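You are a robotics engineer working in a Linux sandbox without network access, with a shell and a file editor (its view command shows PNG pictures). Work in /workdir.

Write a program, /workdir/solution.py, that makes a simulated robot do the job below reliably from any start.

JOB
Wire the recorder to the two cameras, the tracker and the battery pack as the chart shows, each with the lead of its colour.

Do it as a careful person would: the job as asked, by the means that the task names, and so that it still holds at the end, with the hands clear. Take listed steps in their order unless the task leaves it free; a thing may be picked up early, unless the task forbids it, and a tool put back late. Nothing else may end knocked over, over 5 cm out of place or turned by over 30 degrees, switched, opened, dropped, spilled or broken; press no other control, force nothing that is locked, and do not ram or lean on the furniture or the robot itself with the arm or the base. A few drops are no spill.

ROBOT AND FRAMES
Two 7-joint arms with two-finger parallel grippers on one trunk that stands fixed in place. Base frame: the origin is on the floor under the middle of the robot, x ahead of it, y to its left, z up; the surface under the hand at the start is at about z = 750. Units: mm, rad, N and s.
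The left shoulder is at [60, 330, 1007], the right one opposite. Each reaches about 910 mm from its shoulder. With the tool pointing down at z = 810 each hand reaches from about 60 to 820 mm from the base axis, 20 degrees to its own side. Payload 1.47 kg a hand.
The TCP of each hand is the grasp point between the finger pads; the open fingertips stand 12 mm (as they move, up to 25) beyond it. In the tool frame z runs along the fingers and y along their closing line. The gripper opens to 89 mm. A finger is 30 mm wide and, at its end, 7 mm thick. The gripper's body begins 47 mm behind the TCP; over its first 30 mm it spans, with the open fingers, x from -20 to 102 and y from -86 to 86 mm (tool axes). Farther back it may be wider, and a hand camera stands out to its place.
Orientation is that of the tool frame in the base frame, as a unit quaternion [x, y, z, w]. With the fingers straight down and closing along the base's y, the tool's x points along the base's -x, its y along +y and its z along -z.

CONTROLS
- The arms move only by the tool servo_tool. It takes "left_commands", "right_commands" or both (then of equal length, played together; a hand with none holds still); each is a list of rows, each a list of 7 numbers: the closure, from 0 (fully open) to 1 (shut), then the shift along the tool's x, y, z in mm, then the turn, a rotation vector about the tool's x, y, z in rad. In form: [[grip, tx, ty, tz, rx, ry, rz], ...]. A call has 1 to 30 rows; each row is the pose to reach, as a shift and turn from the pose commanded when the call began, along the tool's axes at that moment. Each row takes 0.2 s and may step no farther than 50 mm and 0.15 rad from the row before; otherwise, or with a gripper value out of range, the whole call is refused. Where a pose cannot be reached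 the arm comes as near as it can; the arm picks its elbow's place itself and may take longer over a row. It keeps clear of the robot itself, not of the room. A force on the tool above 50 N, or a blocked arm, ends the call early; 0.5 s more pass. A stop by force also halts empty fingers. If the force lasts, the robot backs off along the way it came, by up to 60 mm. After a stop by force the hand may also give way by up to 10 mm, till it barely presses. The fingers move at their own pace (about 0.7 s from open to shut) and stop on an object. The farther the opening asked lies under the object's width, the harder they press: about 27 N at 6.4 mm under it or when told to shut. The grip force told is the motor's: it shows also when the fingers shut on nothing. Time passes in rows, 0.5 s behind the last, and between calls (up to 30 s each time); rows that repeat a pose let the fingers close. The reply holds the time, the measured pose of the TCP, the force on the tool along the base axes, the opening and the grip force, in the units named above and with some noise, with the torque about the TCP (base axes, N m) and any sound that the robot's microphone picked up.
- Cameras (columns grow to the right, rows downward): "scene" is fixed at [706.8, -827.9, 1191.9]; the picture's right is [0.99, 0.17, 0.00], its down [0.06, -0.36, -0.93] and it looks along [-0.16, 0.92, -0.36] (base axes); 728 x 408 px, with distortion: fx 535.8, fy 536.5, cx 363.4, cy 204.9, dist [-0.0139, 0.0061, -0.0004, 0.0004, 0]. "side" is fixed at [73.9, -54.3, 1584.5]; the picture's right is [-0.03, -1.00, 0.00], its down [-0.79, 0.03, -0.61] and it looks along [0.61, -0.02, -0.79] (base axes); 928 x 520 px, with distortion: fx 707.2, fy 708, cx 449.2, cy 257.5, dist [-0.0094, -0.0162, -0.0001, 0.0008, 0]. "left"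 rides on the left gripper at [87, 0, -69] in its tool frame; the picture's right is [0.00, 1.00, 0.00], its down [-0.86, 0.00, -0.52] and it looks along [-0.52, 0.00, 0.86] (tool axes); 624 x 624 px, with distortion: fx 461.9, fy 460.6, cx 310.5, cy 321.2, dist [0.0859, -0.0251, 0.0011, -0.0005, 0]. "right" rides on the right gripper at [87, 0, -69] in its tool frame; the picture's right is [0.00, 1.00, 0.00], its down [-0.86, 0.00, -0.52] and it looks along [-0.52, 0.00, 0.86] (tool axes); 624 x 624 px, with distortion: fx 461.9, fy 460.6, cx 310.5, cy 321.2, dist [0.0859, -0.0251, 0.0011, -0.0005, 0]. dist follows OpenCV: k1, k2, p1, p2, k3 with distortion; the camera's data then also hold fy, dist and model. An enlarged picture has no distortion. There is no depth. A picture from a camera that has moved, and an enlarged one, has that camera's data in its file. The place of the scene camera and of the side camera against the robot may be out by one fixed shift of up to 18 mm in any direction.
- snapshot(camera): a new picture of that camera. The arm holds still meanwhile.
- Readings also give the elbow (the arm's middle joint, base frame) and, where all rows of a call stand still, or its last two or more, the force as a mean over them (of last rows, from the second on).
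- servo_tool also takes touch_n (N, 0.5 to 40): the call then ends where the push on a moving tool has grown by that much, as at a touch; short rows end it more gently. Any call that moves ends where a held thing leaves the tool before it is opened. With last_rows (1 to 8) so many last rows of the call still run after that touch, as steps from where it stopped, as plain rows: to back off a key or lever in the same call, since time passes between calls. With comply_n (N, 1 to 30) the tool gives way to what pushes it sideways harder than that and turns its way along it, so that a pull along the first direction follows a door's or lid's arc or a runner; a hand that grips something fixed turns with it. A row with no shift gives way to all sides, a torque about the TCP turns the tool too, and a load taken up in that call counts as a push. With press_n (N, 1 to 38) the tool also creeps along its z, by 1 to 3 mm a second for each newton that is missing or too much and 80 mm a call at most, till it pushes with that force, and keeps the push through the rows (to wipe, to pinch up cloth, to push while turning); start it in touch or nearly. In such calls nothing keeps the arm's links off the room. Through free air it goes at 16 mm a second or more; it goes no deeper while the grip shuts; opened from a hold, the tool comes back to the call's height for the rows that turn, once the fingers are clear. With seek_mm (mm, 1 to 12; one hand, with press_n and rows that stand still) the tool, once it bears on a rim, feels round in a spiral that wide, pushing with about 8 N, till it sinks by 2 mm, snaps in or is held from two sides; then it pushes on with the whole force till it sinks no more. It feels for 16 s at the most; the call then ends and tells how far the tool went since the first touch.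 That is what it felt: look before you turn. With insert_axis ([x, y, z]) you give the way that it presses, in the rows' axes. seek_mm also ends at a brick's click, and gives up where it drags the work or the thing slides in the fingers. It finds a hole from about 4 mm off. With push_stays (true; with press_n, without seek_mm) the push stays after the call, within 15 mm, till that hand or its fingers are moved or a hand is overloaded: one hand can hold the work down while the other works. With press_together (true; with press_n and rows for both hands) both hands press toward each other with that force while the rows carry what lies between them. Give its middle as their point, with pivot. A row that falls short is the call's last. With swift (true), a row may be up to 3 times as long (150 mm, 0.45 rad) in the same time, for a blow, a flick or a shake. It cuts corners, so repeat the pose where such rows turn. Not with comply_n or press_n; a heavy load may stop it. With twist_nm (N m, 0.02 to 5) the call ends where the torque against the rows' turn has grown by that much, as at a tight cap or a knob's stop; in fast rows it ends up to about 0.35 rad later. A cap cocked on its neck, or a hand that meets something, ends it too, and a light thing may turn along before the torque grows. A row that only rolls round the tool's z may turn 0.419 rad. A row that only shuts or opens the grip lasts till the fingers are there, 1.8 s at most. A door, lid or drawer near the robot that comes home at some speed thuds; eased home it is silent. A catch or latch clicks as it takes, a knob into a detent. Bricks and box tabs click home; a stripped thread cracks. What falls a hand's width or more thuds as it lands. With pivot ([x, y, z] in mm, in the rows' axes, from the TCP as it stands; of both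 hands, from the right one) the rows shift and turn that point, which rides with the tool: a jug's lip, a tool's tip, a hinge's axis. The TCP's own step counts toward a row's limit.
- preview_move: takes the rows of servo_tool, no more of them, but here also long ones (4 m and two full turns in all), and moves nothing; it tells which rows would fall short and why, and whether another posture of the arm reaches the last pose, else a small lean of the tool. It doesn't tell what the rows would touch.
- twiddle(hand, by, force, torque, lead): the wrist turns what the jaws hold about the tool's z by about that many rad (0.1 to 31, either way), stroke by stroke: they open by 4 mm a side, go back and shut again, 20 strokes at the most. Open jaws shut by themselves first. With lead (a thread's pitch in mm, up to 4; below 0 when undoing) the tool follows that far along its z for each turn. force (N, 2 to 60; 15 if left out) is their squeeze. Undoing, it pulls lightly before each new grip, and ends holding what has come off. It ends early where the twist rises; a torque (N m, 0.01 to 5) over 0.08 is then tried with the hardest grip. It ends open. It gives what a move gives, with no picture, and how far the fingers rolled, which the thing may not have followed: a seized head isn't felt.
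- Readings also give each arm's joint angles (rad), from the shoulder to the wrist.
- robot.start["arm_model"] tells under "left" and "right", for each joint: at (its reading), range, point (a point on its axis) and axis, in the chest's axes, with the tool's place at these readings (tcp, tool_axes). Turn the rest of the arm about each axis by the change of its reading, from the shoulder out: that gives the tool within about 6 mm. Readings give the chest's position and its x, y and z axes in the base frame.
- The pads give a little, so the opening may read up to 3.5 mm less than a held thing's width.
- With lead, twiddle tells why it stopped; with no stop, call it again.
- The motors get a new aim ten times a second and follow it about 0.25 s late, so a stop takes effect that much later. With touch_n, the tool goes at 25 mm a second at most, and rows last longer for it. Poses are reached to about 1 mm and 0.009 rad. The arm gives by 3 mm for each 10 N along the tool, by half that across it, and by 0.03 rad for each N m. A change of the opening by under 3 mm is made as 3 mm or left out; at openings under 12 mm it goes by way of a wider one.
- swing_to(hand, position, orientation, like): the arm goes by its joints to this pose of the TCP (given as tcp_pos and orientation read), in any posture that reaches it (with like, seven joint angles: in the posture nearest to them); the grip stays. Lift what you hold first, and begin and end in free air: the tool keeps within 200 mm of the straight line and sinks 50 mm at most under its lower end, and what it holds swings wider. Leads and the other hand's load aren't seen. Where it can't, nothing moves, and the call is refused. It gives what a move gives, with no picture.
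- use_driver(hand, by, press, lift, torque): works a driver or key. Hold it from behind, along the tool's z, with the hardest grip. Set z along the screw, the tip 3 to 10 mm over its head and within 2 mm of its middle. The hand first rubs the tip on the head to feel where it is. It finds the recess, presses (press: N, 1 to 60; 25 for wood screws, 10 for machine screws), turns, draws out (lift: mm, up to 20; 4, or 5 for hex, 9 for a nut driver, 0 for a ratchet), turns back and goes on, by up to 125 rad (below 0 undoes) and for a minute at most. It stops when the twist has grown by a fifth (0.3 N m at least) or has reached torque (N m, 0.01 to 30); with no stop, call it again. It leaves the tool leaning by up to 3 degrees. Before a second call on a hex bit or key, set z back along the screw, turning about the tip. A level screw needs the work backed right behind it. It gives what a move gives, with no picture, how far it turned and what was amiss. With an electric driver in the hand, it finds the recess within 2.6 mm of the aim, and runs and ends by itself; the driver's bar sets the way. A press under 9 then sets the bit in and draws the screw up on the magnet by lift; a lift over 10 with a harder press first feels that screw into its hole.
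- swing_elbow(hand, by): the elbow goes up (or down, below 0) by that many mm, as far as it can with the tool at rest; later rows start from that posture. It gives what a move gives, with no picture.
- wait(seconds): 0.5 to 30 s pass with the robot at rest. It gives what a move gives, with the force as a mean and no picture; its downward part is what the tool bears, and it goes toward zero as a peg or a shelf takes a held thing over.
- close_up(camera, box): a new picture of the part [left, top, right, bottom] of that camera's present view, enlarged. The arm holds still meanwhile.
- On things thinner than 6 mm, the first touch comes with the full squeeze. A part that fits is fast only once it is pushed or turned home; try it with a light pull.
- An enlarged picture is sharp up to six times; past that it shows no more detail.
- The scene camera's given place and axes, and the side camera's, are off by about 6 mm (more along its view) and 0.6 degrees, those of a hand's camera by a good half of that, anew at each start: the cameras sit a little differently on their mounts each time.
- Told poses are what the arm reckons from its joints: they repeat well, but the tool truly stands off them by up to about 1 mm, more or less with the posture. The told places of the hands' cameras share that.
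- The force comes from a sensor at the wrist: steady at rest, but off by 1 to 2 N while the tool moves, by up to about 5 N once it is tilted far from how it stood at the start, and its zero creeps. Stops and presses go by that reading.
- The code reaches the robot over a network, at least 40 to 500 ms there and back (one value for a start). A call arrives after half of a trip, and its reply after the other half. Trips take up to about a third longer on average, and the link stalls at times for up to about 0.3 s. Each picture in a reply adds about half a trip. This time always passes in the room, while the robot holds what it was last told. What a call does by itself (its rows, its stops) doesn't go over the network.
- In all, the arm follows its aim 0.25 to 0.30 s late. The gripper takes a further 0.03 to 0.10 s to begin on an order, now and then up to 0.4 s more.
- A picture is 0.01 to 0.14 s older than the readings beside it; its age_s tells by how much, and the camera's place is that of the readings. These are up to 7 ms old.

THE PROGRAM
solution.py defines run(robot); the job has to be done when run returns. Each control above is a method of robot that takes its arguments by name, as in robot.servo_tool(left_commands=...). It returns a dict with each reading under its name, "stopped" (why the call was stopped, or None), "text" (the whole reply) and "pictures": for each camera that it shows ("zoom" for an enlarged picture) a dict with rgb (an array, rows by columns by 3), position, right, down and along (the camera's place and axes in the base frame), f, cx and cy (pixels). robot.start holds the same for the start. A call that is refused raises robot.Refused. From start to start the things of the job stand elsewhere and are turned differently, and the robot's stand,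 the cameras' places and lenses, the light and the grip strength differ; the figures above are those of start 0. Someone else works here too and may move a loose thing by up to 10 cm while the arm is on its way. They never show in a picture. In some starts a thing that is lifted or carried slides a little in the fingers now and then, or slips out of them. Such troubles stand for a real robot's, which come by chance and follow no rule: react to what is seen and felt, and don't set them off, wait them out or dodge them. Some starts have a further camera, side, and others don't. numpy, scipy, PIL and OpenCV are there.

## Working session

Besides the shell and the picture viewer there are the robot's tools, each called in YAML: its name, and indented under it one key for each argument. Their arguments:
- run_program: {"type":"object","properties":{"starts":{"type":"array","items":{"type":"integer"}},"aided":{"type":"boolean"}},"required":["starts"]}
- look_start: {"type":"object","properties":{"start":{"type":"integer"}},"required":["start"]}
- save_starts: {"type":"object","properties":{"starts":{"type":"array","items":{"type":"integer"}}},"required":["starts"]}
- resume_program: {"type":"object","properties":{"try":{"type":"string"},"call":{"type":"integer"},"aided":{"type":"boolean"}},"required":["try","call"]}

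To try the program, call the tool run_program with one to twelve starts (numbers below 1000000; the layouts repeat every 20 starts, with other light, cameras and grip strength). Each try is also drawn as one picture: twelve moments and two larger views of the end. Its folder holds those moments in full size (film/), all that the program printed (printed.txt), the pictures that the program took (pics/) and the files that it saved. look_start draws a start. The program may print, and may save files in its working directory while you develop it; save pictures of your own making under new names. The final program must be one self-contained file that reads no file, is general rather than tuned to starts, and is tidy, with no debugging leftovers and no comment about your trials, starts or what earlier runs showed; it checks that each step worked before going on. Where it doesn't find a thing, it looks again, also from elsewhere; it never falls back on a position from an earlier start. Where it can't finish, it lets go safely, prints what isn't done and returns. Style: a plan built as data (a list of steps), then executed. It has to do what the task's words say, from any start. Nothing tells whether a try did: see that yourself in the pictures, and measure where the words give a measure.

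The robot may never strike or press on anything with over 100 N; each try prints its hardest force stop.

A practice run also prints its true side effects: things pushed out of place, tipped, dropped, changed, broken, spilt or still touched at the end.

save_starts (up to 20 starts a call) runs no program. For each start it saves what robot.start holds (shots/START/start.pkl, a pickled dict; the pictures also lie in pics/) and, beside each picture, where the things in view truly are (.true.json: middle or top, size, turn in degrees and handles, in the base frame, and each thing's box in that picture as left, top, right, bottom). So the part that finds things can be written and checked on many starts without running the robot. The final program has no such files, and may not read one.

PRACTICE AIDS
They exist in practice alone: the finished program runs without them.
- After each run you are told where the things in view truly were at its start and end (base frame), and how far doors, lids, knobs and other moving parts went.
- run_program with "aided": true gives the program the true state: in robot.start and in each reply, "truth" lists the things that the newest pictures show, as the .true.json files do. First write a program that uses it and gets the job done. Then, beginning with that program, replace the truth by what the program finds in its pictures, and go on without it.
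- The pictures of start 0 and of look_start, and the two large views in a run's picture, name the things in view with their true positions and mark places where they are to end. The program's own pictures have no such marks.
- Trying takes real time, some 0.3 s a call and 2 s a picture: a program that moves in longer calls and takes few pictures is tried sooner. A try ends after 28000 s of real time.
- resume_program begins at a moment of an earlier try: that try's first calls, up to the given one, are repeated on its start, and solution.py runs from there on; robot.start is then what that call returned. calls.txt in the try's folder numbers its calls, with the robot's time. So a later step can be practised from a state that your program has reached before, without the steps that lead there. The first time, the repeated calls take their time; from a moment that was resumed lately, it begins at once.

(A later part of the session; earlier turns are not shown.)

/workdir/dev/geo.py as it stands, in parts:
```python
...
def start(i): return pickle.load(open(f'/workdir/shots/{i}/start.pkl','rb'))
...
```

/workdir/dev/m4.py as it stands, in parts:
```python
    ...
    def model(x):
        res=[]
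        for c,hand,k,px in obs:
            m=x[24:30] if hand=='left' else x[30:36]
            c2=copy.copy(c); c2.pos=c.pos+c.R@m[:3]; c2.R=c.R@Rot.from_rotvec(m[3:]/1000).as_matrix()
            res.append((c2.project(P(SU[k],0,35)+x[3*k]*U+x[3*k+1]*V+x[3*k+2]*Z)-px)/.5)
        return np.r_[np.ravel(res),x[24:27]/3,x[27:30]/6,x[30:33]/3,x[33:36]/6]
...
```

```bash
cd /workdir; cat dev/m4.py; cat dev/m5.py; cat dev/kin.py; cat solution.py | tail -80
```

```text
from geo import *
from lib0 import *
from mont import mont
from scipy.optimize import least_squares
import re
SU=np.array([0,85,165,205,245,285,365,445.]); KIND=['net','c','net','a','a','dc','c','dc']
HOLE={'net':(12.8,9.0),'a':(13.0,5.5),'c':(9.3,3.6),'dc':(6.4,6.4)}
S=6
def template(kind,face):
    w,h=HOLE[kind]; X,Y=np.meshgrid(np.arange(-(w/2+3)*S//1,(w/2+3)*S//1+1)/S,np.arange(-(h/2+3)*S//1,(h/2+3)*S//1+1)/S)
    X-=X.mean(); Y-=Y.mean()
    d=np.hypot(X,Y)-w/2 if kind=='dc' else np.maximum(abs(X)-w/2,abs(Y)-h/2)
    t=np.clip(d*S+.5,0,1)-(1-face)*np.clip((d-.75)*S+.5,0,1)
    return cv2.GaussianBlur(t.astype(np.float32),(0,0),.3*S)
def detect(c,p,u,kind,face,rad=7):
    t=template(kind,face); hy,hx=[(n-1)/2+rad*S for n in t.shape]
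    A,B=np.meshgrid(np.arange(-hx,hx+1)/S,np.arange(hy,-hy-1,-1)/S)
    px=c.project(p+A[...,None]*u+B[...,None]*Z).astype(np.float32)
    if px.min()<0 or px.max()>623: return None
    im=cv2.remap(c.rgb,px[...,0],px[...,1],cv2.INTER_CUBIC)
    r=cv2.matchTemplate(im.astype(np.float32).mean(2),t,cv2.TM_CCOEFF_NORMED)
    j,i=np.unravel_index(r.argmax(),r.shape)
    if min(i,j)==0 or max(i,j)>=2*rad*S: return None
    di=(r[j,i-1]-r[j,i+1])/2/(r[j,i-1]-2*r[j,i]+r[j,i+1]); dj=(r[j-1,i]-r[j+1,i])/2/(r[j-1,i]-2*r[j,i]+r[j+1,i])
    q=p+((i+di)/S-rad)*u-((j+dj)/S-rad)*Z
    return c.project(q),r.max(),im,q
FACE=[1,.45,.2,.2,.2,.2,.45,.15]
if __name__=='__main__':
    obs=[];ims=[]
    for f in sorted(glob.glob('../runs/00[24]_start0/pics/*_left.png')+glob.glob('../runs/00[234]_start0/pics/*_right.png')):
        c=load(f); hand=f.split('_')[-1][:-4]
        for k in range(8):
            p=P(SU[k],0,35); d=c.pos-p
            if d@V<0.35*np.linalg.norm(d) and -d@V>0.35*np.linalg.norm(d) and np.linalg.norm(d)<300:
                r=detect(c,p,U,KIND[k],FACE[k])
                if r is None: continue
                print(f[8:],k,round(r[1],2),uvz(r[3]))
                if r[1]>.7: obs.append((c,hand,k,r[0])); 
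                im=r[2].copy(); cv2.putText(im,'%.2f'%r[1],(2,12),0,.4,(255,0,0)); ims.append(im)
    mont(ims,'../v/a.png',9)
    import copy
    def model(x):
        res=[]
        for c,hand,k,px in obs:
            m=x[24:30] if hand=='left' else x[30:36]
            c2=copy.copy(c); c2.pos=c.pos+c.R@m[:3]; c2.R=c.R@Rot.from_rotvec(m[3:]/1000).as_matrix()
            res.append((c2.project(P(SU[k],0,35)+x[3*k]*U+x[3*k+1]*V+x[3*k+2]*Z)-px)/.5)
        return np.r_[np.ravel(res),x[24:27]/3,x[27:30]/6,x[30:33]/3,x[33:36]/6]
    s=least_squares(model,np.zeros(36),loss='soft_l1')
    print(s.x[:24].reshape(8,3)); print(s.x[24:].reshape(2,6)); print(np.sqrt(np.diag(np.linalg.inv(s.jac.T@s.jac))))
    print(s.fun[:-12].reshape(-1,2).T*.5)
from geo import *
from lib0 import *
from mont import mont
import copy
M={'left':np.array([2.37,-1.99,3.05,-1.65,-3.2,0.97]),'right':np.array([1.74,-4.95,-3.4,1.56,-12.51,7.98])}
def cal(f,hand):
    c=load(f); m=M[hand]; c.pos=c.pos+c.R@m[:3]; c.R=c.R@Rot.from_rotvec(m[3:]/1000).as_matrix(); return c
O2=P(-.9,-1.3,-.6)
def grid(c,o,a,b,ra,rb,S=4):
    A,B=np.meshgrid(np.arange(*ra,1/S),np.arange(rb[1],rb[0],-1/S))
    px=c.project(o+A[...,None]*a+B[...,None]*b).astype(np.float32)
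    im=cv2.remap(c.rgb,px[...,0],px[...,1],cv2.INTER_CUBIC); im=(255*(im/255)**.8).astype(np.uint8)
    for k in range(-(-ra[0]//10)*10,ra[1],10):
        x=int((k-ra[0])*S); cv2.line(im,(x,0),(x,8),(255,0,0)); 
        if k%20==0: cv2.putText(im,str(k),(x-8,20),0,.35,(255,0,0))
    for k in range(-(-rb[0]//10)*10,rb[1],10):
        y=int((rb[1]-k)*S); cv2.line(im,(0,y),(8,y),(255,0,0)); cv2.putText(im,str(k),(10,y+3),0,.35,(255,0,0))
        for kk in range(-(-ra[0]//10)*10,ra[1],10): cv2.circle(im,(int((kk-ra[0])*S),y),1,(255,0,255),-1)
    return im
if __name__=='__main__':
    r='../runs/'
    ims=[grid(cal(r+'002_start0/pics/006_left.png','left'),O2,U,Z,(-40,115),(-5,90)),
     grid(cal(r+'002_start0/pics/014_left.png','left'),O2,U,Z,(170,325),(-5,90)),
     grid(cal(r+'003_start0/pics/046_right.png','right'),O2,U,Z,(335,490),(-5,90)),
     grid(cal(r+'004_start0/pics/032_left.png','left'),O2+63*Z,U,V,(-40,115),(-10,85)),
     grid(cal(r+'002_start0/pics/018_left.png','left'),O2+63*Z,U,V,(-40,115),(-10,85)),
     grid(cal(r+'003_start0/pics/052_right.png','right'),O2+63*Z,U,V,(290,445),(-10,85)),
     grid(cal(r+'004_start0/pics/032_left.png','left'),O2+3*Z,U,V,(-40,115),(-10,85)),
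     grid(cal(r+'004_start0/pics/052_left.png','left'),O2+46*V,U,Z,(-40,115),(-5,90)),
     grid(cal(r+'003_start0/pics/054_right.png','right'),O2+63*Z,U,V,(360,515),(-10,85)),]
    mont(ims,'../v/a.png',3)
    a=cal(r+'002_start0/pics/004_left.png','left'); b=cal(r+'002_start0/pics/018_left.png','left')
    print('dome',uvz(tri([a,b],[(353,467),(483.5,401.5)]))-uvz(O2)); print('lens',uvz(tri([a,b],[(181,468),(525,230)]))-uvz(O2))
import numpy as np
from scipy.spatial.transform import Rotation as Rot
def frame(heading, pitch=0.0, roll=0.0):
    return Rot.from_euler('ZYX', [heading, -pitch, roll], degrees=True).as_matrix() @ np.diag([-1., 1, -1])
class Kin:
    def __init__(s,m,chest):
        s.at=np.array(m['at']); s.lim=np.array(m['range']); s.pt=np.array(m['point'])+chest; s.ax=np.array(m['axis']); s.ax/=np.linalg.norm(s.ax,axis=1)[:,None]
        s.tcp=np.array(m['tcp'])+chest; s.R0=np.array(m['tool_axes']).T
    def fk(s,q):
        R=np.eye(3); t=np.zeros(3); P=[];A=[]
        Rs=Rot.from_rotvec(s.ax*(q-s.at)[:,None]).as_matrix()
        for i in range(7):
            P.append(R@s.pt[i]+t); A.append(R@s.ax[i])
            t=t+R@(s.pt[i]-Rs[i]@s.pt[i]); R=R@Rs[i]
        return R@s.tcp+t,R@s.R0,np.array(P),np.array(A)
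    def ik(s,p,R,q,it=60):
        q=np.array(q,float)
        for _ in range(it):
            p1,R1,P,A=s.fk(q)
            e=np.r_[(p-p1)/300,Rot.from_matrix(R@R1.T).as_rotvec()]
            if np.abs(e).max()<1e-4: return q
            J=np.r_[np.cross(A,p1-P).T/300,A.T]
            d=J.T@np.linalg.solve(J@J.T+1e-3*np.eye(6),e)
            q=np.clip(q+d*min(1,.3/np.abs(d).max()),s.lim[:,0],s.lim[:,1])
        return None
    def pose(s, h): return np.array(s.last[h+'_tcp_pos']), Rot.from_quat(s.last[h+'_orientation']).as_matrix()
    def sync(s,h):
        p,R=s.pose(h); a=angles(R)
        if h in s.cmd: a[0]+=360*round((s.cmd[h][1][0]-a[0])/360)
        s.cmd[h]=(p,a)
    def show(s,h,tag=''):
        p,R=s.pose(h); l=s.last; f=np.array(l[h+'_contact_force'])
        print(f"{l['time_s']:.1f} {tag} {h[0]} uvz",uvz(p),'err',uvz(p)-uvz(s.cmd[h][0]),'ang',angles(R),'F',np.array([f@U,f@V,f[2]]),'w',l[h+'_gripper_width'],l[h+'_finger_force'],'q',np.array(l[h+'_joint angles']), l['stopped'])
        for line in l['text'].split('\n'):
            if not any(line.startswith(k) for k in ('time_s','left_','right_','chest','left joints','right joints','truth')): print('    ',line)
    def move(s, goals, step=45, turn=8, hold=0, tag='', **kw):
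        n=1
        for h,(p,a) in goals.items():
            p0,a0=s.cmd[h]; da=np.array(a)-a0
            n=max(n,int(np.ceil(max(np.linalg.norm(p-p0)/step,np.abs(da).sum()/turn))))
        st={h:s.cmd[h] for h in goals}; done=0
        while done<n:
            m=min(n-done,30-hold); cmds={}; ends={}
            for h,(p,a) in goals.items():
                p0,a0=st[h]; pc,ac=s.cmd[h]; Rc=frame(*ac); rows=[]
                for k in range(done+1,done+m+1):
                    pk=p0+(p-p0)*k/n; ak=a0+(np.array(a)-a0)*k/n
                    w=Rot.from_matrix(Rc.T@frame(*ak)).as_rotvec()
                    if rows and np.linalg.norm(w)>2.5 and np.dot(w,rows[-1][4:])<0: w=w*(1-2*np.pi/np.linalg.norm(w))
                    rows.append([float(x) for x in (s.grip[h],*(Rc.T@(pk-pc)),*w)])
                cmds[h+'_commands']=rows+[rows[-1]]*hold; ends[h]=(pk,ak)
            s.last=s.r.servo_tool(**cmds,**kw); done+=m
            s.cmd.update(ends)
            for h in goals: s.show(h,tag)
            if s.last['stopped'] or 'out of reach' in s.last['text'] or 'press_n' in kw:
                for h in goals: s.sync(h)
                return False
        return True
    def go(s,h,p,a=None,**kw): return s.move({h:(np.array(p,float),s.cmd[h][1] if a is None else np.array(a,float))},**kw)
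    def by(s,h,d,**kw): return s.go(h,s.cmd[h][0]+d,**kw)
    def jaws(s,h,mm):
        s.grip[h]=float(np.clip(1-mm/89,0,1))
        s.last=s.r.servo_tool(**{h+'_commands':[[s.grip[h],0,0,0,0,0,0]]}); s.show(h,f'jaws {mm}')
    def snap(s,c): return s.r.snapshot(camera=c)
    def wait(s,t,h): s.last=s.r.wait(seconds=t); s.show(h,'wait')
def truth(h,name):
    r=h.r.snapshot(camera='side')
    out=[t for t in r['truth']['things'] if t['name']==name] if isinstance(r['truth'],dict) else [t for t in r['truth'] if t['name']==name]
    for t in out: print(name,uvz(np.array(t['centre'])),t['yaw'],t['tilt'],t['size'])
    return sorted(out,key=lambda t:uvz(np.array(t['centre']))[0])
def hd(a): return np.array([np.cos(np.radians(a)),np.sin(np.radians(a)),0])
def run(robot):
    h = H(robot)
    h.cmd['right'][1][0]%=360; h.cmd['right'][1][0]-=360
    for k in range(14):
        h.by('left',2*V,hold=1)
        if np.linalg.norm(h.last['left_contact_force'])>28: break
    h.snap('left'); truth(h,'yellow plug')
    for k in range(14):
        h.by('left',-3*V,hold=1)
        if np.array(h.last['left_contact_force'])@V>2: break
    h.jaws('left',26); h.snap('left')
    h.by('left',60*Z); h.snap('left')
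    h.go('left',P(-80,-50,200))
    truth(h,'yellow plug')
    h.go('right',P(164+2.5,-38,54.5+1),hold=1,step=15); h.snap('right')
    g=h.grip['right']
    h.last=robot.servo_tool(right_commands=[[g,0,0,0,0,0,0]]*5,press_n=20,seek_mm=4,insert_axis=[1,0,0]); h.show('right','seek'); h.sync('right')
    h.wait(1,'right')
    truth(h,'yellow plug')
    h.last=robot.servo_tool(right_commands=[[g,0,0,0,0,0,0]]*10,press_n=25,insert_axis=[1,0,0]); h.show('right','press'); h.sync('right')
    h.wait(1,'right')
    truth(h,'yellow plug')
    h.jaws('right',26); h.by('right',60*Z); 
    h.go('right',P(400,-100,200))
    h.jaws('left',0)
    h.go('left',P(62,66,100),[225,0,0],hold=1)
    h.go('left',P(62,66,42),[225,0,0],hold=1)
    h.go('left',P(62,66,30),step=1,touch_n=3)
    h.snap('left')
    h.by('left',-1.5*Z,hold=1)
    for k in range(4):
        h.by('left',15*V,step=5)
        truth(h,'red plug')
    h.by('left',60*Z); h.snap('left')
```

View /workdir/start0/pics/000_side.png

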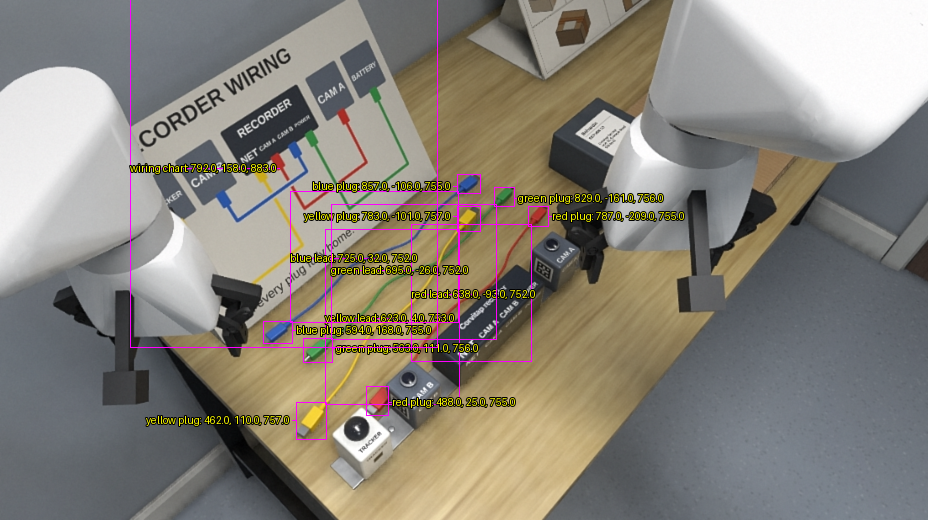

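```bash
cd /workdir; ls shots/0 shots/0/pics; python3 -c "
import sys; sys.path.insert(0,'dev')
from geo import *
for i in range(20):
    s=start(i); print(i, list(s['pictures']), s['left_tcp_pos'], s['right_tcp_pos'], s['left_orientation'], s['right_orientation'])
s=start(0); print(s.keys()); print({k:v for k,v in s['pictures']['left'].items() if k!='rgb'}); print(s['arm_model'])
"; cat dev/mont.py; cat dev/pr.sh; python3 dev/mont.py v/a.png 4 400 shots/{0,3,5,8}/pics/*left.png shots/{0,3,5,8}/pics/*right.png
```

```text
shots/0:
pics
start.pkl

shots/0/pics:
000_left.json
000_left.png
000_left.true.json
000_right.json
000_right.png
000_right.true.json
000_scene.json
000_scene.png
000_scene.true.json
000_side.json
000_side.png
000_side.true.json
0 ['scene', 'right', 'left', 'side'] [424.1, 185.4, 1019.3] [444.1, -232.5, 1088.4] [-0.001, 1.0, 0.0, 0.0] [0.001, 1.0, -0.001, 0.001]
1 ['scene', 'right', 'left', 'side'] [436.0, 154.8, 1028.9] [398.2, -235.6, 1088.0] [0.0, 1.0, 0.0, 0.0] [0.0, 1.0, 0.0, 0.0]
2 ['scene', 'right', 'left', 'side'] [445.0, 128.2, 1029.9] [406.4, -221.2, 1034.3] [0.001, 1.0, 0.0, 0.001] [0.0, 1.0, 0.0, 0.0]
3 ['scene', 'right', 'left', 'side'] [445.9, 124.9, 1058.3] [345.1, -185.3, 1121.1] [0.001, 1.0, 0.002, 0.0] [-0.001, 1.0, 0.0, 0.001]
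4 ['scene', 'right', 'left', 'side'] [376.7, 107.6, 1074.2] [433.5, -162.6, 1020.8] [0.0, 1.0, 0.0, 0.0] [0.001, 1.0, 0.0, 0.0]
5 ['scene', 'right', 'left', 'side'] [421.5, 191.8, 1083.8] [408.4, -217.3, 1051.5] [0.0, 1.0, 0.0, 0.0] [0.0, 1.0, 0.0, 0.0]
6 ['scene', 'right', 'left', 'side'] [372.0, 121.6, 1105.1] [405.8, -222.5, 1048.5] [0.0, 1.0, 0.0, -0.001] [0.0, 1.0, 0.0, 0.0]
7 ['scene', 'right', 'left', 'side'] [424.2, 184.7, 1053.2] [417.5, -199.3, 1040.3] [0.001, 1.0, 0.0, 0.0] [0.0, 1.0, 0.0, 0.0]
8 ['scene', 'right', 'left', 'side'] [439.6, 145.3, 1060.5] [361.8, -149.4, 1101.8] [0.0, 1.0, -0.001, 0.0] [0.0, 1.0, -0.001, 0.0]
9 ['scene', 'right', 'left', 'side'] [360.9, 151.8, 1111.5] [430.1, -171.0, 1070.3] [0.001, 1.0, 0.0, 0.002] [0.0, 1.0, 0.003, 0.001]
10 ['scene', 'right', 'left', 'side'] [422.5, 188.6, 1020.9] [400.5, -231.3, 1049.9] [0.0, 1.0, 0.0, 0.0] [0.0, 1.0, 0.0, 0.0]
11 ['scene', 'right', 'left', 'side'] [367.9, 134.0, 1108.7] [411.4, -211.2, 1095.9] [0.0, 1.0, 0.0, 0.0] [0.001, 1.0, 0.0, 0.0]
12 ['scene', 'right', 'left', 'side'] [369.4, 128.9, 1120.7] [422.0, -190.7, 1060.3] [0.001, 1.0, 0.0, 0.0] [0.0, 1.0, 0.0, 0.0]
13 ['scene', 'right', 'left', 'side'] [377.4, 104.6, 1066.4] [352.0, -171.0, 1101.7] [0.0, 1.0, 0.0, 0.0] [0.0, 1.0, 0.0, 0.0]
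14 ['scene', 'right', 'left', 'side'] [440.7, 141.1, 1050.6] [344.9, -185.9, 1109.3] [0.001, 1.0, 0.0, 0.0] [0.0, 1.0, 0.0, 0.0]
15 ['scene', 'right', 'left', 'side'] [358.9, 156.7, 1093.3] [424.7, -184.4, 1048.1] [0.0, 1.0, 0.0, 0.0] [0.001, 1.0, 0.0, 0.0]
16 ['scene', 'right', 'left', 'side'] [434.7, 158.5, 1046.7] [416.2, -202.4, 1042.3] [0.0, 1.0, 0.0, 0.0] [0.0, 1.0, 0.0, 0.0]
17 ['scene', 'right', 'left', 'side'] [365.0, 141.6, 1085.6] [413.8, -208.0, 1029.0] [0.001, 1.0, 0.001, -0.001] [0.001, 1.0, -0.001, 0.001]
18 ['scene', 'right', 'left', 'side'] [375.4, 111.7, 1105.9] [405.3, -223.3, 1032.8] [0.0, 1.0, 0.0, 0.0] [0.0, 1.0, 0.0, 0.0]
19 ['scene', 'right', 'left', 'side'] [364.0, 144.2, 1110.1] [424.2, -184.6, 1083.4] [0.001, 1.0, 0.0, 0.0] [0.0, 1.0, 0.0, -0.001]
dict_keys(['stopped', 'text', 'time_s', 'left_tcp_pos', 'left_orientation', 'left_contact_force', 'left_moment', 'left_gripper_width', 'left_finger_force', 'left_joint angles', 'left_elbow', 'right_tcp_pos', 'right_orientation', 'right_contact_force', 'right_moment', 'right_gripper_width', 'right_finger_force', 'right_joint angles', 'right_elbow', 'chest position', 'chest axes', 'pictures', 'arm_model'])
{'position': array([ 337.8,  184.8, 1087.3]), 'right': array([-1.7e-03,  1.0e+00, -1.0e-04]), 'down': array([0.8567, 0.0014, 0.5159]), 'along': array([ 5.159e-01,  8.000e-04, -8.567e-01]), 'f': 461.9, 'cx': 310.5, 'cy': 321.2, 'fy': 460.6, 'dist': array([ 0.0859, -0.0251,  0.0011, -0.0005,  0.    ]), 'model': 'radial', 'age_s': 0.033}
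{'left': {'at': [1.14005, -0.37664, -0.65764, 2.18079, -0.23719, 1.27322, -2.55219], 'range': [[-3.05433, 3.05433], [-2.02458, 2.05949], [-3.05433, 3.05433], [-0.05236, 3.15905], [-3.05433, 3.05433], [-1.65806, 3.10669], [-3.05433, 3.05433]], 'point': [[60.0, 330.0, 0.0], [60.0, 330.0, 0.0], [15.0, 427.9, 272.5], [60.3, 406.2, 287.7], [361.2, 227.5, 259.0], [361.2, 227.5, 259.0], [424.3, 185.3, 162.0]], 'axis': [[0.0, 0.0, -1.0], [0.9086, 0.4176, 0.0], [0.1536, -0.3342, -0.9299], [0.4818, 0.847, -0.2248], [-0.7952, 0.5304, 0.294], [0.5548, 0.832, -0.0003], [0.0008, -0.0002, 1.0]], 'slides': [False, False, False, False, False, False, False], 'tcp': [424.2, 185.3, 12.2], 'tool_axes': [[-1.0, -0.0012, 0.0008], [-0.0012, 1.0, 0.0002], [-0.0008, 0.0002, -1.0]]}, 'right': {'at': [1.54043, -0.59935, -0.94422, 1.9518, -0.47682, 1.57027, -2.45009], 'range': [[-3.05433, 3.05433], [-2.02458, 2.05949], [-3.05433, 3.05433], [-0.05236, 3.15905], [-3.05433, 3.05433], [-1.65806, 3.10669], [-3.05433, 3.05433]], 'point': [[60.0, -330.0, 0.0], [60.0, -330.0, 0.0], [55.0, -495.2, 241.9], [98.3, -471.1, 259.3], [385.1, -280.6, 328.2], [385.1, -280.6, 328.2], [443.9, -232.4, 231.3]], 'axis': [[0.0, 0.0, 1.0], [-0.9995, 0.0303, 0.0], [-0.0171, -0.5639, 0.8257], [-0.5658, 0.6863, 0.457], [0.7716, 0.6361, 0.0001], [-0.6361, 0.7716, -0.0023], [0.0019, -0.0014, -1.0]], 'slides': [False, False, False, False, False, False, False], 'tcp': [444.2, -232.6, 81.5], 'tool_axes': [[-1.0, 0.002, -0.0019], [0.002, 1.0, -0.0014], [0.0019, -0.0014, -1.0]]}}
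import sys,numpy as np,cv2
from PIL import Image
def mont(files,out,cols=3,size=None):
    ims=[]
    for f in files:
        im=np.array(Image.open(f).convert('RGB')) if isinstance(f,str) else f.copy()
        if size: im=cv2.resize(im,(size,int(size*im.shape[0]/im.shape[1])),interpolation=cv2.INTER_AREA if size<im.shape[1] else cv2.INTER_CUBIC)
        if isinstance(f,str): cv2.putText(im,f.split('/')[-1][:-4],(5,18),0,0.55,(255,0,255),2)
        ims.append(im)
    h=max(i.shape[0] for i in ims); w=max(i.shape[1] for i in ims)
    rows=-(-len(ims)//cols); M=np.zeros((rows*h,cols*w,3),np.uint8)
    for k,im in enumerate(ims):
        M[k//cols*h:k//cols*h+im.shape[0],k%cols*w:k%cols*w+im.shape[1]]=im
    Image.fromarray(M).save(out)
if __name__=='__main__':
    mont(sys.argv[4:],sys.argv[1],int(sys.argv[2]),int(sys.argv[3]) or None)
sed -E 's/ q \[[^]]*\]//; s/ +/ /g' $1/printed.txt | cut -c1-${2:-200}
```

View /workdir/v/a.png

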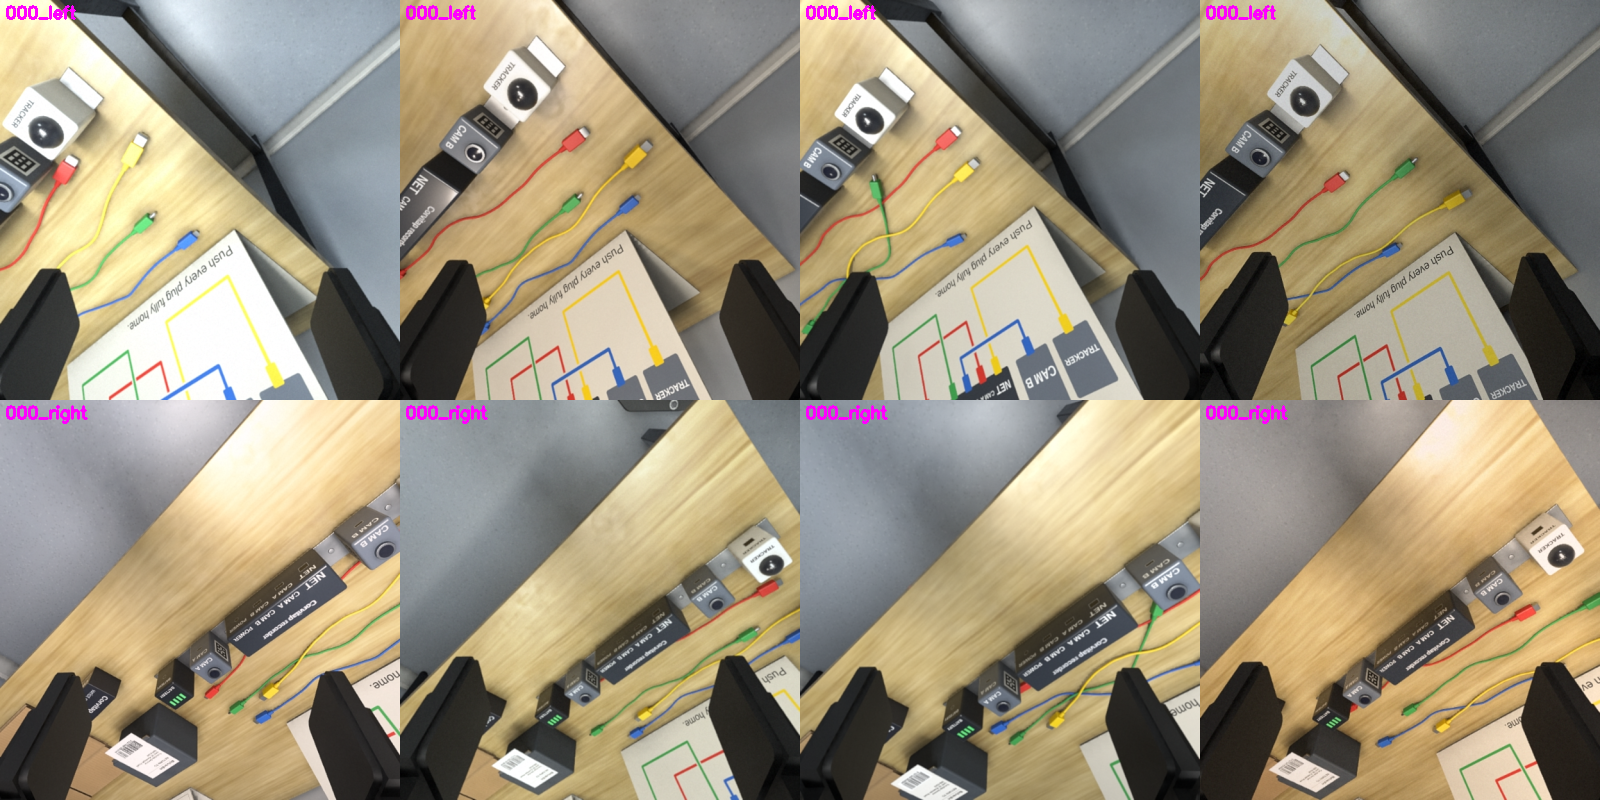

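```bash
mkdir -p /workdir/src && cd /workdir/src && cat > 10_base.py <<'EOF'
"""Wire the recorder to the cameras, the tracker and the battery pack as the chart shows.

The rail is found and the hand cameras are calibrated on its sockets, the chart is read, and then
each lead is lifted over the rail with both hands and its plugs are pushed home one after the other.

Rail coordinates: u runs along the rail from the tracker's socket, v from the devices' front faces
backwards, z up from the table. Lengths are in mm and angles in degrees.
"""
import itertools
from collections import namedtuple

import cv2
import numpy as np
from scipy import ndimage, sparse
from scipy.optimize import least_squares
from scipy.sparse.csgraph import dijkstra
from scipy.spatial.transform import Rotation

Kind = namedtuple("Kind", "name width height nose hole")
NET = Kind("network", 16, 14, 13, (12.8, 9.0))
USB_A = Kind("USB-A", 17, 11, 9, (13.0, 5.5))
USB_C = Kind("USB-C", 14, 10, 6, (9.3, 3.6))
BARREL = Kind("barrel", 13, 13, 10, (6.4, 6.4))
BODY, BOOT, CABLE_RADIUS = 28, 10, 2.2

Socket = namedtuple("Socket", "name u kind shade")
SOCKETS = [
    Socket("tracker", 0, NET, 1.0),
    Socket("camera B", 85, USB_C, 0.45),
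    Socket("recorder NET", 165, NET, 0.2),
    Socket("recorder CAM A", 205, USB_A, 0.2),
    Socket("recorder CAM B", 245, USB_A, 0.2),
    Socket("recorder POWER", 285, BARREL, 0.2),
    Socket("camera A", 365, USB_C, 0.45),
    Socket("battery", 450, BARREL, 0.15),
]
SOCKET_Z = 35
DEVICE_SPANS = [(-23, 23), (62, 108), (142, 308), (342, 388), (427, 473)]
DEVICE_DEPTH, DEVICE_TOP = 50, 62
TABLE_Z = 750
HANDS = ("left", "right")
UP = np.array([0.0, 0.0, 1.0])


class Trouble(Exception):
    """A step did not work out."""


# ---------------------------------------------------------------- geometry

def unit(vector):
    return vector / np.linalg.norm(vector)


def toward(heading):
    return np.array([np.cos(np.radians(heading)), np.sin(np.radians(heading)), 0.0])


def heading_of(vector):
    return np.degrees(np.arctan2(vector[1], vector[0]))


def nearest_turn(angle, reference):
    """The angle, give or take whole turns, that lies nearest to the reference."""
    return angle + 360 * np.round((reference - angle) / 360)


def axes_of(angles):
    """Axes (ahead, left, up) for a heading, a pitch (nose up) and a roll."""
    heading, pitch, roll = angles
    return Rotation.from_euler("ZYX", [heading, -pitch, roll], degrees=True).as_matrix()


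def angles_of(axes):
    return Rotation.from_matrix(axes).as_euler("ZYX", degrees=True) * [1, -1, 1]


class Frame:
    """A place with axes, given in the frame that holds it."""

    def __init__(self, origin, axes):
        self.origin, self.axes = np.array(origin, float), np.array(axes, float)

    def out(self, points):
        return np.asarray(points, float) @ self.axes.T + self.origin

    def into(self, points):
        return (np.asarray(points, float) - self.origin) @ self.axes

    def __mul__(self, inner):
        return Frame(self.out(inner.origin), self.axes @ inner.axes)

    def inverse(self):
        return Frame(-self.origin @ self.axes, self.axes.T)

    def nudged(self, change):
        """This frame after a shift (mm) and a turn (degrees) along and about its own axes."""
        return self * Frame(change[:3], Rotation.from_rotvec(change[3:], degrees=True).as_matrix())


def pose(position, heading=0.0, pitch=0.0, roll=0.0):
    return Frame(position, axes_of((heading, pitch, roll)))


def grid(first, second, z, step):
    """Points of a level plane; rows run along the second axis, columns along the first."""
    a, b = np.meshgrid(np.arange(*first, step), np.arange(*second, step))
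    return np.stack([a, b, np.full(a.shape, float(z))], -1)


class View:
    """A picture with its camera model."""

    def __init__(self, picture, hand):
        self.hand, self.rgb = hand, picture["rgb"]
        left, _, right = np.linalg.svd(np.array([picture[k] for k in ("right", "down", "along")]).T)
        self.told = Frame(picture["position"], left @ right)
        self.frame = self.told
        self.focal = np.array([picture["f"], picture.get("fy", picture["f"])])
        self.centre = np.array([picture["cx"], picture["cy"]])
        self.dist = np.zeros(5) if picture.get("dist") is None else np.array(picture["dist"], float)

    def project(self, points, frame=None):
        local = (frame or self.frame).into(points)
        depth = np.maximum(local[..., 2], 1e-3)
        x, y = np.clip(local[..., 0] / depth, -1.2, 1.2), np.clip(local[..., 1] / depth, -1.2, 1.2)
        k1, k2, p1, p2, k3 = self.dist
        r2 = x * x + y * y
        gain = 1 + r2 * (k1 + r2 * (k2 + r2 * k3))
        bent = np.stack([x * gain + 2 * p1 * x * y + p2 * (r2 + 2 * x * x),
                         y * gain + p1 * (r2 + 2 * y * y) + 2 * p2 * x * y], -1)
        return bent * self.focal + self.centre

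    def sample(self, points):
        """The picture's colours at a grid of points, and which of them lie within the picture."""
        pixels = self.project(points).astype(np.float32)
        inside = ((pixels > 0) & (pixels < np.array(self.rgb.shape[1::-1]) - 1)).all(-1)
        colours = cv2.remap(self.rgb, pixels[..., 0], pixels[..., 1], cv2.INTER_LINEAR)
        return colours.astype(np.float32), inside

    def past_fingers(self, points):
        """Which points are not hidden by the hand's own open fingers."""
        local = self.frame.into(points)
        x, y = abs(local[..., 0] / local[..., 2]), local[..., 1] / local[..., 2]
        return (y < 0.14) | (x < 0.31)


EOF
cat > 20_rail.py <<'EOF'
# ---------------------------------------------------------------- finding the rail

def rail_patterns(points):
    """What the rail looks like from above: weights for 'not wood', 'dark' and 'dark on top'."""
    u, v = points[..., 0], points[..., 1]
    tops = [(u > a) & (u < b) & (v > 0) & (v < DEVICE_DEPTH) for a, b in DEVICE_SPANS]
    devices = np.any(tops, axis=0)
    margin = (u > -50) & (u < 500) & (v > -25) & (v < DEVICE_DEPTH + 25) & ~devices
    dome = np.hypot(u, v - 32) < 13
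    return [devices - 0.7 * margin,
            1.0 * (tops[2] | tops[4]) + 0.5 * (tops[1] | tops[3]) - 0.6 * margin,
            4.0 * dome - 2.5 * (tops[0] & ~dome)]


def rail_evidence(view, area, step):
    """Maps that answer to rail_patterns; zero where the view shows nothing."""
    layers, seen = [], True
    for z in (0, DEVICE_TOP):
        points = grid(*area, TABLE_Z + z, step)
        colours, inside = view.sample(points)
        seen = seen & inside & view.past_fingers(points)
        layers.append(colours)
    whole = view.rgb[::4, ::4].reshape(-1, 3).astype(np.float32) + 10
    warmth = (whole[:, 0] - whole[:, 2]) / whole.sum(1)
    wood = np.median(whole[warmth > np.percentile(warmth, 75)], axis=0)
    cold = [np.clip(1.4 - 1.6 * (c[..., 0] - c[..., 2]) / (c.sum(-1) + 30) * wood.sum() / (wood[0] - wood[2]), 0, 1)
            * np.clip(2 - c.sum(-1) / wood.sum(), 0.5, 1) for c in layers]
    dark = [np.clip(1.5 - 1.8 * c.sum(-1) / wood.sum(), 0, 1) for c in layers]
    return [(layer - 0.5) * seen for layer in (np.minimum(*cold), np.minimum(*dark), dark[1])]


def guess_rail(views, step=3.0, reach=285):
    """The rail's frame, to about a centimetre, from pictures that look down on the table."""
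    area = ((-150, 1200), (-850, 850))
    maps = np.sum([rail_evidence(view, area, step) for view in views], axis=0).astype(np.float32)
    window = grid((-reach, reach + 1), (-reach, reach + 1), 0, step)
    middle = np.array([225.0, DEVICE_DEPTH / 2, 0])

    def trial(yaw):
        patterns = rail_patterns(pose((0, 0, 0), yaw).into(window) + middle)
        score = sum(cv2.matchTemplate(layer, pattern.astype(np.float32), cv2.TM_CCORR)
                    for layer, pattern in zip(maps, patterns))
        _, best, _, (col, row) = cv2.minMaxLoc(score)
        return best, yaw, (area[0][0] + reach + col * step, area[1][0] + reach + row * step, TABLE_Z)

    rough = max(trial(yaw) for yaw in np.arange(-180, 180, 4.0))[1]
    _, yaw, centre = max(trial(yaw) for yaw in rough + np.arange(-3, 3.1, 0.5))
    return pose(pose(centre, yaw).out(-middle), yaw)


FACE_SCALE = 5


def socket_pattern(socket):
    """A socket seen square on: a dark hole with a thin bright rim in the device's face."""
    half = np.array(socket.kind.hole) / 2
    count = np.round((half + 3) * FACE_SCALE)
    x, y = np.meshgrid(*[np.arange(-n, n + 1) / FACE_SCALE for n in count])
    if socket.kind is BARREL:
        out = np.hypot(x, y) - half[0]
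    else:
        out = np.maximum(abs(x) - half[0], abs(y) - half[1])
    shade = np.clip(out * FACE_SCALE + 0.5, 0, 1) \
        - (1 - socket.shade) * np.clip((out - 0.75) * FACE_SCALE + 0.5, 0, 1)
    return cv2.GaussianBlur(shade.astype(np.float32), (0, 0), 0.3 * FACE_SCALE)


def socket_scores(view, rail, socket, radius):
    """How well the socket fits at each shift within the radius, or None if it is out of sight."""
    line = rail.into(view.frame.origin) - [socket.u, 0, SOCKET_Z]
    if np.linalg.norm(line) > 330 or -line[1] < 0.35 * np.linalg.norm(line):
        return None
    pattern = socket_pattern(socket)
    rows, cols = [n // 2 + radius * FACE_SCALE for n in pattern.shape]
    du, dz = np.meshgrid(np.arange(-cols, cols + 1) / FACE_SCALE, np.arange(-rows, rows + 1) / FACE_SCALE)
    face, inside = view.sample(rail.out(np.stack([socket.u + du, 0 * du, SOCKET_Z + dz], -1)))
    if inside.mean() < 0.9:
        return None
    return cv2.matchTemplate(face.mean(-1), pattern, cv2.TM_CCOEFF_NORMED)


def sight_sockets(view, rail, radius):
    """The sockets that a view shows, as (view, socket, pixel); they must agree on one shift."""
    scores = {s: socket_scores(view, rail, s, radius) for s in SOCKETS}
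    scores = {s: score for s, score in scores.items() if score is not None}
    if not scores:
        return []
    slack = 3 * FACE_SCALE
    joint = sum(np.clip(ndimage.maximum_filter(score, slack), 0, 1) ** 3 for score in scores.values())
    near = ndimage.maximum_filter(joint == joint.max(), 2 * slack)
    near[[0, -1], :] = near[:, [0, -1]] = False
    found = []
    for socket, score in scores.items():
        row, col = np.unravel_index(np.where(near, score, -1).argmax(), score.shape)
        lines = score[row, col - 1:col + 2], score[row - 1:row + 2, col]
        if score[row, col] < 0.75 or any(b <= max(a, c) for a, b, c in lines):
            continue
        fine = [(a - c) / (2 * (a - 2 * b + c)) for a, b, c in lines]
        du, dz = (np.array([col, row]) + fine) / FACE_SCALE - radius
        found.append((view, socket, view.project(rail.out([socket.u + du, 0, SOCKET_Z + dz]))))
    return found


def adjust(rail, sightings):
    """The rail's frame and each hand camera's mounting error that best explain the sightings."""
    spread = np.array([20, 20, 1.0, 4] + [3, 3, 3, 0.4, 0.4, 0.4] * 2)

    def unpack(x):
        return rail * pose((x[0], x[1], x[2] + TABLE_Z - rail.origin[2]), x[3]), dict(zip(HANDS, (x[4:10], x[10:])))

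    def misfit(x):
        frame, mounts = unpack(x)
        errors = [view.project(frame.out([socket.u, 0, SOCKET_Z]), view.told.nudged(mounts[view.hand])) - pixel
                  for view, socket, pixel in sightings]
        return np.r_[np.ravel(errors) / 0.6, x / spread]

    fit = least_squares(misfit, np.zeros(16), loss="soft_l1", f_scale=2.0)
    return *unpack(fit.x), float(np.median(abs(fit.fun[:-16]))) * 0.6


EOF
cd /workdir && cat > dev/t1.py <<'EOF'
import sys,time; sys.path.insert(0,'dev')
exec(open('src/10_base.py').read()+open('src/20_rail.py').read())
from geo import start
for i in range(20):
    s=start(i); t=time.time()
    r=guess_rail([View(s['pictures'][h],h) for h in HANDS])
    print(i,r.origin.round(1),angles_of(r.axes).round(1),round(time.time()-t,1))
EOF
python3 dev/t1.py
```

```text
0 [401.   24.9 750. ] [-44.5  -0.    0. ] 2.6
1 [396.2  26.4 750. ] [-45.  -0.   0.] 2.5
2 [401.   24.9 750. ] [-44.5  -0.    0. ] 1.8
3 [399.2  26.4 750. ] [-45.  -0.   0.] 2.0
4 [402.2  20.4 750. ] [-45.  -0.   0.] 2.1
5 [404.7  26.5 750. ] [-46.  -0.   0.] 2.0
6 [396.2  23.4 750. ] [-45.  -0.   0.] 2.1
7 [402.2  26.4 750. ] [-45.  -0.   0.] 1.9
8 [396.2  29.4 750. ] [-45.  -0.   0.] 1.8
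9 [396.2  26.4 750. ] [-45.  -0.   0.] 1.9
10 [401.7  23.5 750. ] [-46.  -0.   0.] 1.7
11 [399.2  29.4 750. ] [-45.  -0.   0.] 1.8
12 [399.2  23.4 750. ] [-45.  -0.   0.] 2.7
13 [402.2  29.4 750. ] [-45.  -0.   0.] 2.1
14 [402.2  26.4 750. ] [-45.  -0.   0.] 2.5
15 [402.2  29.4 750. ] [-45.  -0.   0.] 2.3
16 [396.8  26.3 750. ] [-44.  -0.   0.] 1.9
17 [400.5  25.  750. ] [-45.5  -0.    0. ] 1.8
18 [399.2  23.4 750. ] [-45.  -0.   0.] 1.7
19 [399.2  20.4 750. ] [-45.  -0.   0.] 1.9
```

```bash
cd /workdir/src && python3 - <<'EOF'
s=open('20_rail.py').read()
s=s.replace("def socket_scores(view, rail, socket, radius):","def socket_scores(view, socket, radius):")
s=s.replace("line = rail.into(view.frame.origin) - [socket.u, 0, SOCKET_Z]","line = view.frame.origin - [socket.u, 0, SOCKET_Z]")
s=s.replace("view.sample(rail.out(np.stack([socket.u + du, 0 * du, SOCKET_Z + dz], -1)))","view.sample(np.stack([socket.u + du, 0 * du, SOCKET_Z + dz], -1))")
s=s.replace("def sight_sockets(view, rail, radius):","def sight_sockets(view, radius):")
s=s.replace("socket_scores(view, rail, s, radius)","socket_scores(view, s, radius)")
s=s.replace("view.project(rail.out([socket.u + du, 0, SOCKET_Z + dz]))","view.project([socket.u + du, 0, SOCKET_Z + dz])")
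open('20_rail.py','w').write(s)
EOF
cat > 50_arms.py <<'EOF'
# ---------------------------------------------------------------- moving the arms

TOOL_TO_HAND = np.diag([-1.0, 1.0, -1.0])
CAMERA_AT, CAMERA_TILT = np.array([-87.0, 0, 69]), 31
FULL_OPENING = 89
WRIST_UP, REACH = 247, 705


def aimed(target, heading, tilt, distance):
    """The hand's goal that has its camera look at the target, tilted so far from straight down."""
    pitch = tilt - CAMERA_TILT
    camera = np.array(target, float) + distance * axes_of((heading, tilt, 0))[:, 2]
    return camera - axes_of((heading, pitch, 0)) @ CAMERA_AT, (heading, pitch, 0)


class Arms:
    """Both arms, driven in a working frame. A hand's frame has its fingers down and its camera behind."""

    def __init__(self, robot):
        self.robot, self.reading = robot, robot.start
        self.base = pose((0, 0, 0))
        self.mounts = {hand: np.zeros(6) for hand in HANDS}
        self.closure = {hand: max(0.0, 1 - self.width(hand) / FULL_OPENING) for hand in HANDS}
        chest = np.array(robot.start["chest position"])
        self.shoulders = {hand: chest + robot.start["arm_model"][hand]["point"][0] for hand in HANDS}

    def place(self, hand):
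        axes = Rotation.from_quat(self.reading[hand + "_orientation"]).as_matrix() @ TOOL_TO_HAND
        return self.base.inverse() * Frame(self.reading[hand + "_tcp_pos"], axes)

    def width(self, hand):
        return self.reading[hand + "_gripper_width"]

    def force(self, hand):
        return np.array(self.reading[hand + "_contact_force"]) @ self.base.axes

    def easy_heading(self, hand, position):
        """The heading that leaves the last wrist joint in the middle of its range."""
        outward = heading_of(position - self.base.into(self.shoulders[hand]))
        return outward + (168 if hand == "left" else -162)

    def spare_reach(self, hand, place):
        return REACH - np.linalg.norm(place.out(WRIST_UP * UP) - self.base.into(self.shoulders[hand]))

    def goal_now(self, hand):
        place = self.place(hand)
        angles = angles_of(place.axes)
        wound = np.degrees(self.reading[hand + "_joint angles"][-1]) * (1 if hand == "left" else -1)
        angles[0] = nearest_turn(angles[0], self.easy_heading(hand, place.origin) + wound)
        return place.origin, angles

    def row(self, hand, place):
        step = self.place(hand).inverse() * place
        turn = Rotation.from_matrix(step.axes).as_rotvec()
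        return [self.closure[hand], *map(float, TOOL_TO_HAND @ step.origin), *map(float, TOOL_TO_HAND @ turn)]

    def play(self, rows, **options):
        self.reading = self.robot.servo_tool(**{hand + "_commands": r for hand, r in rows.items()}, **options)
        return not self.reading["stopped"]

    def move(self, goals, step=45, turn=8, **options):
        """Take hands straight to their goals (position, angles); tell whether they got there."""
        ends = {}
        for hand, (position, (heading, pitch, roll)) in goals.items():
            position = np.array(position, float)
            ends[hand] = position, np.array([nearest_turn(heading, self.easy_heading(hand, position)), pitch, roll])
        for _ in range(8):
            starts = {hand: self.goal_now(hand) for hand in ends}
            ways = {hand: [b - a for a, b in zip(starts[hand], ends[hand])] for hand in ends}
            count = max(1 + int(max(np.linalg.norm(shift) / step, abs(swing).sum() / turn))
                        for shift, swing in ways.values())
            parts = np.arange(1, min(count, 20) + 1) / count
            rows = {hand: [self.row(hand, pose(starts[hand][0] + part * shift, *(starts[hand][1] + part * swing)))
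                           for part in parts] for hand, (shift, swing) in ways.items()}
            if not self.play(rows, **options):
                return False
            if count <= 20:
                break
        return all(np.linalg.norm(self.place(hand).origin - ends[hand][0]) < 8 for hand in ends)

    def shift(self, hand, by, step=20, **options):
        """Shift a hand from where it was last told to be."""
        count = 1 + int(np.linalg.norm(by) / step)
        along = TOOL_TO_HAND @ (np.array(by, float) @ self.place(hand).axes)
        rows = [[self.closure[hand], *map(float, along * k / count), 0, 0, 0] for k in range(1, count + 1)]
        return self.play({hand: rows}, **options)

    def jaws(self, hand, opening):
        self.closure[hand] = float(np.clip(1 - opening / FULL_OPENING, 0, 1))
        self.play({hand: [[self.closure[hand], 0, 0, 0, 0, 0, 0]]})

    def placed(self, view):
        view.frame = self.base.inverse() * view.told.nudged(self.mounts[view.hand])
        return view

    def look(self, hand):
        self.reading = self.robot.snapshot(camera=hand)
        return self.placed(View(self.reading["pictures"][hand], hand))

    def zoom(self, hand, box):
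        self.reading = self.robot.close_up(camera=hand, box=[int(round(x)) for x in box])
        return self.placed(View(self.reading["pictures"]["zoom"], hand))


EOF
cat > /workdir/dev/x_survey.py <<'EOF'
import pickle, time
np.set_printoptions(precision=2, suppress=True, linewidth=200)
def run(robot):
    t0=time.time()
    arms = Arms(robot)
    arms.base = guess_rail([View(robot.start["pictures"][h], h) for h in HANDS])
    print('guess',arms.base.origin,angles_of(arms.base.axes))
    stations = [
        dict(left=(100, 90, 45, 260), right=(370, 45, 45, 260)),
        dict(left=(60, 55, 40, 200), right=(400, 40, 60, 210)),
        dict(left=(120, 90, 62, 210), right=(420, 130, 45, 220)),
        dict(left=(60, 135, 45, 200), right=(380, 125, 60, 210)),
    ]
    sightings=[]; views=[]
    for k,st in enumerate(stations):
        ok=arms.move({h:aimed((u,0,SOCKET_Z),hd,t,d) for h,(u,hd,t,d) in st.items()})
        for h in st:
            v=arms.look(h); s=sight_sockets(v,16 if k==0 else 8); sightings+=s; views.append(v)
            print(k,ok,h,[x[1].u for x in s],arms.goal_now(h),arms.reading[h+'_joint angles'])
        arms.base,arms.mounts,err=adjust(arms.base,sightings)
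        print(arms.base.origin,angles_of(arms.base.axes),arms.mounts,err)
    arms.move({'left':aimed((180,350,130),90,62,420),'right':((430,-20,230),(200,0,0))})
    chart=arms.look('left')
    arms.move({'left':aimed((100,110,0),270,0,340),'right':aimed((380,110,0),270,0,340)})
    over=[arms.look(h) for h in HANDS]
    for h in HANDS: print(h,arms.goal_now(h),arms.reading[h+'_joint angles'])
    tr=[]
    for c in ('left','right'):
        pass
    pickle.dump(dict(base=(arms.base.origin,arms.base.axes),mounts=arms.mounts),open('cal.pkl','wb'))
    print('sim',arms.reading['time_s'],'real',time.time()-t0)
EOF
cd /workdir; cat src/10_base.py src/20_rail.py src/50_arms.py dev/x_survey.py > solution.py
```

```text
(no output)
```

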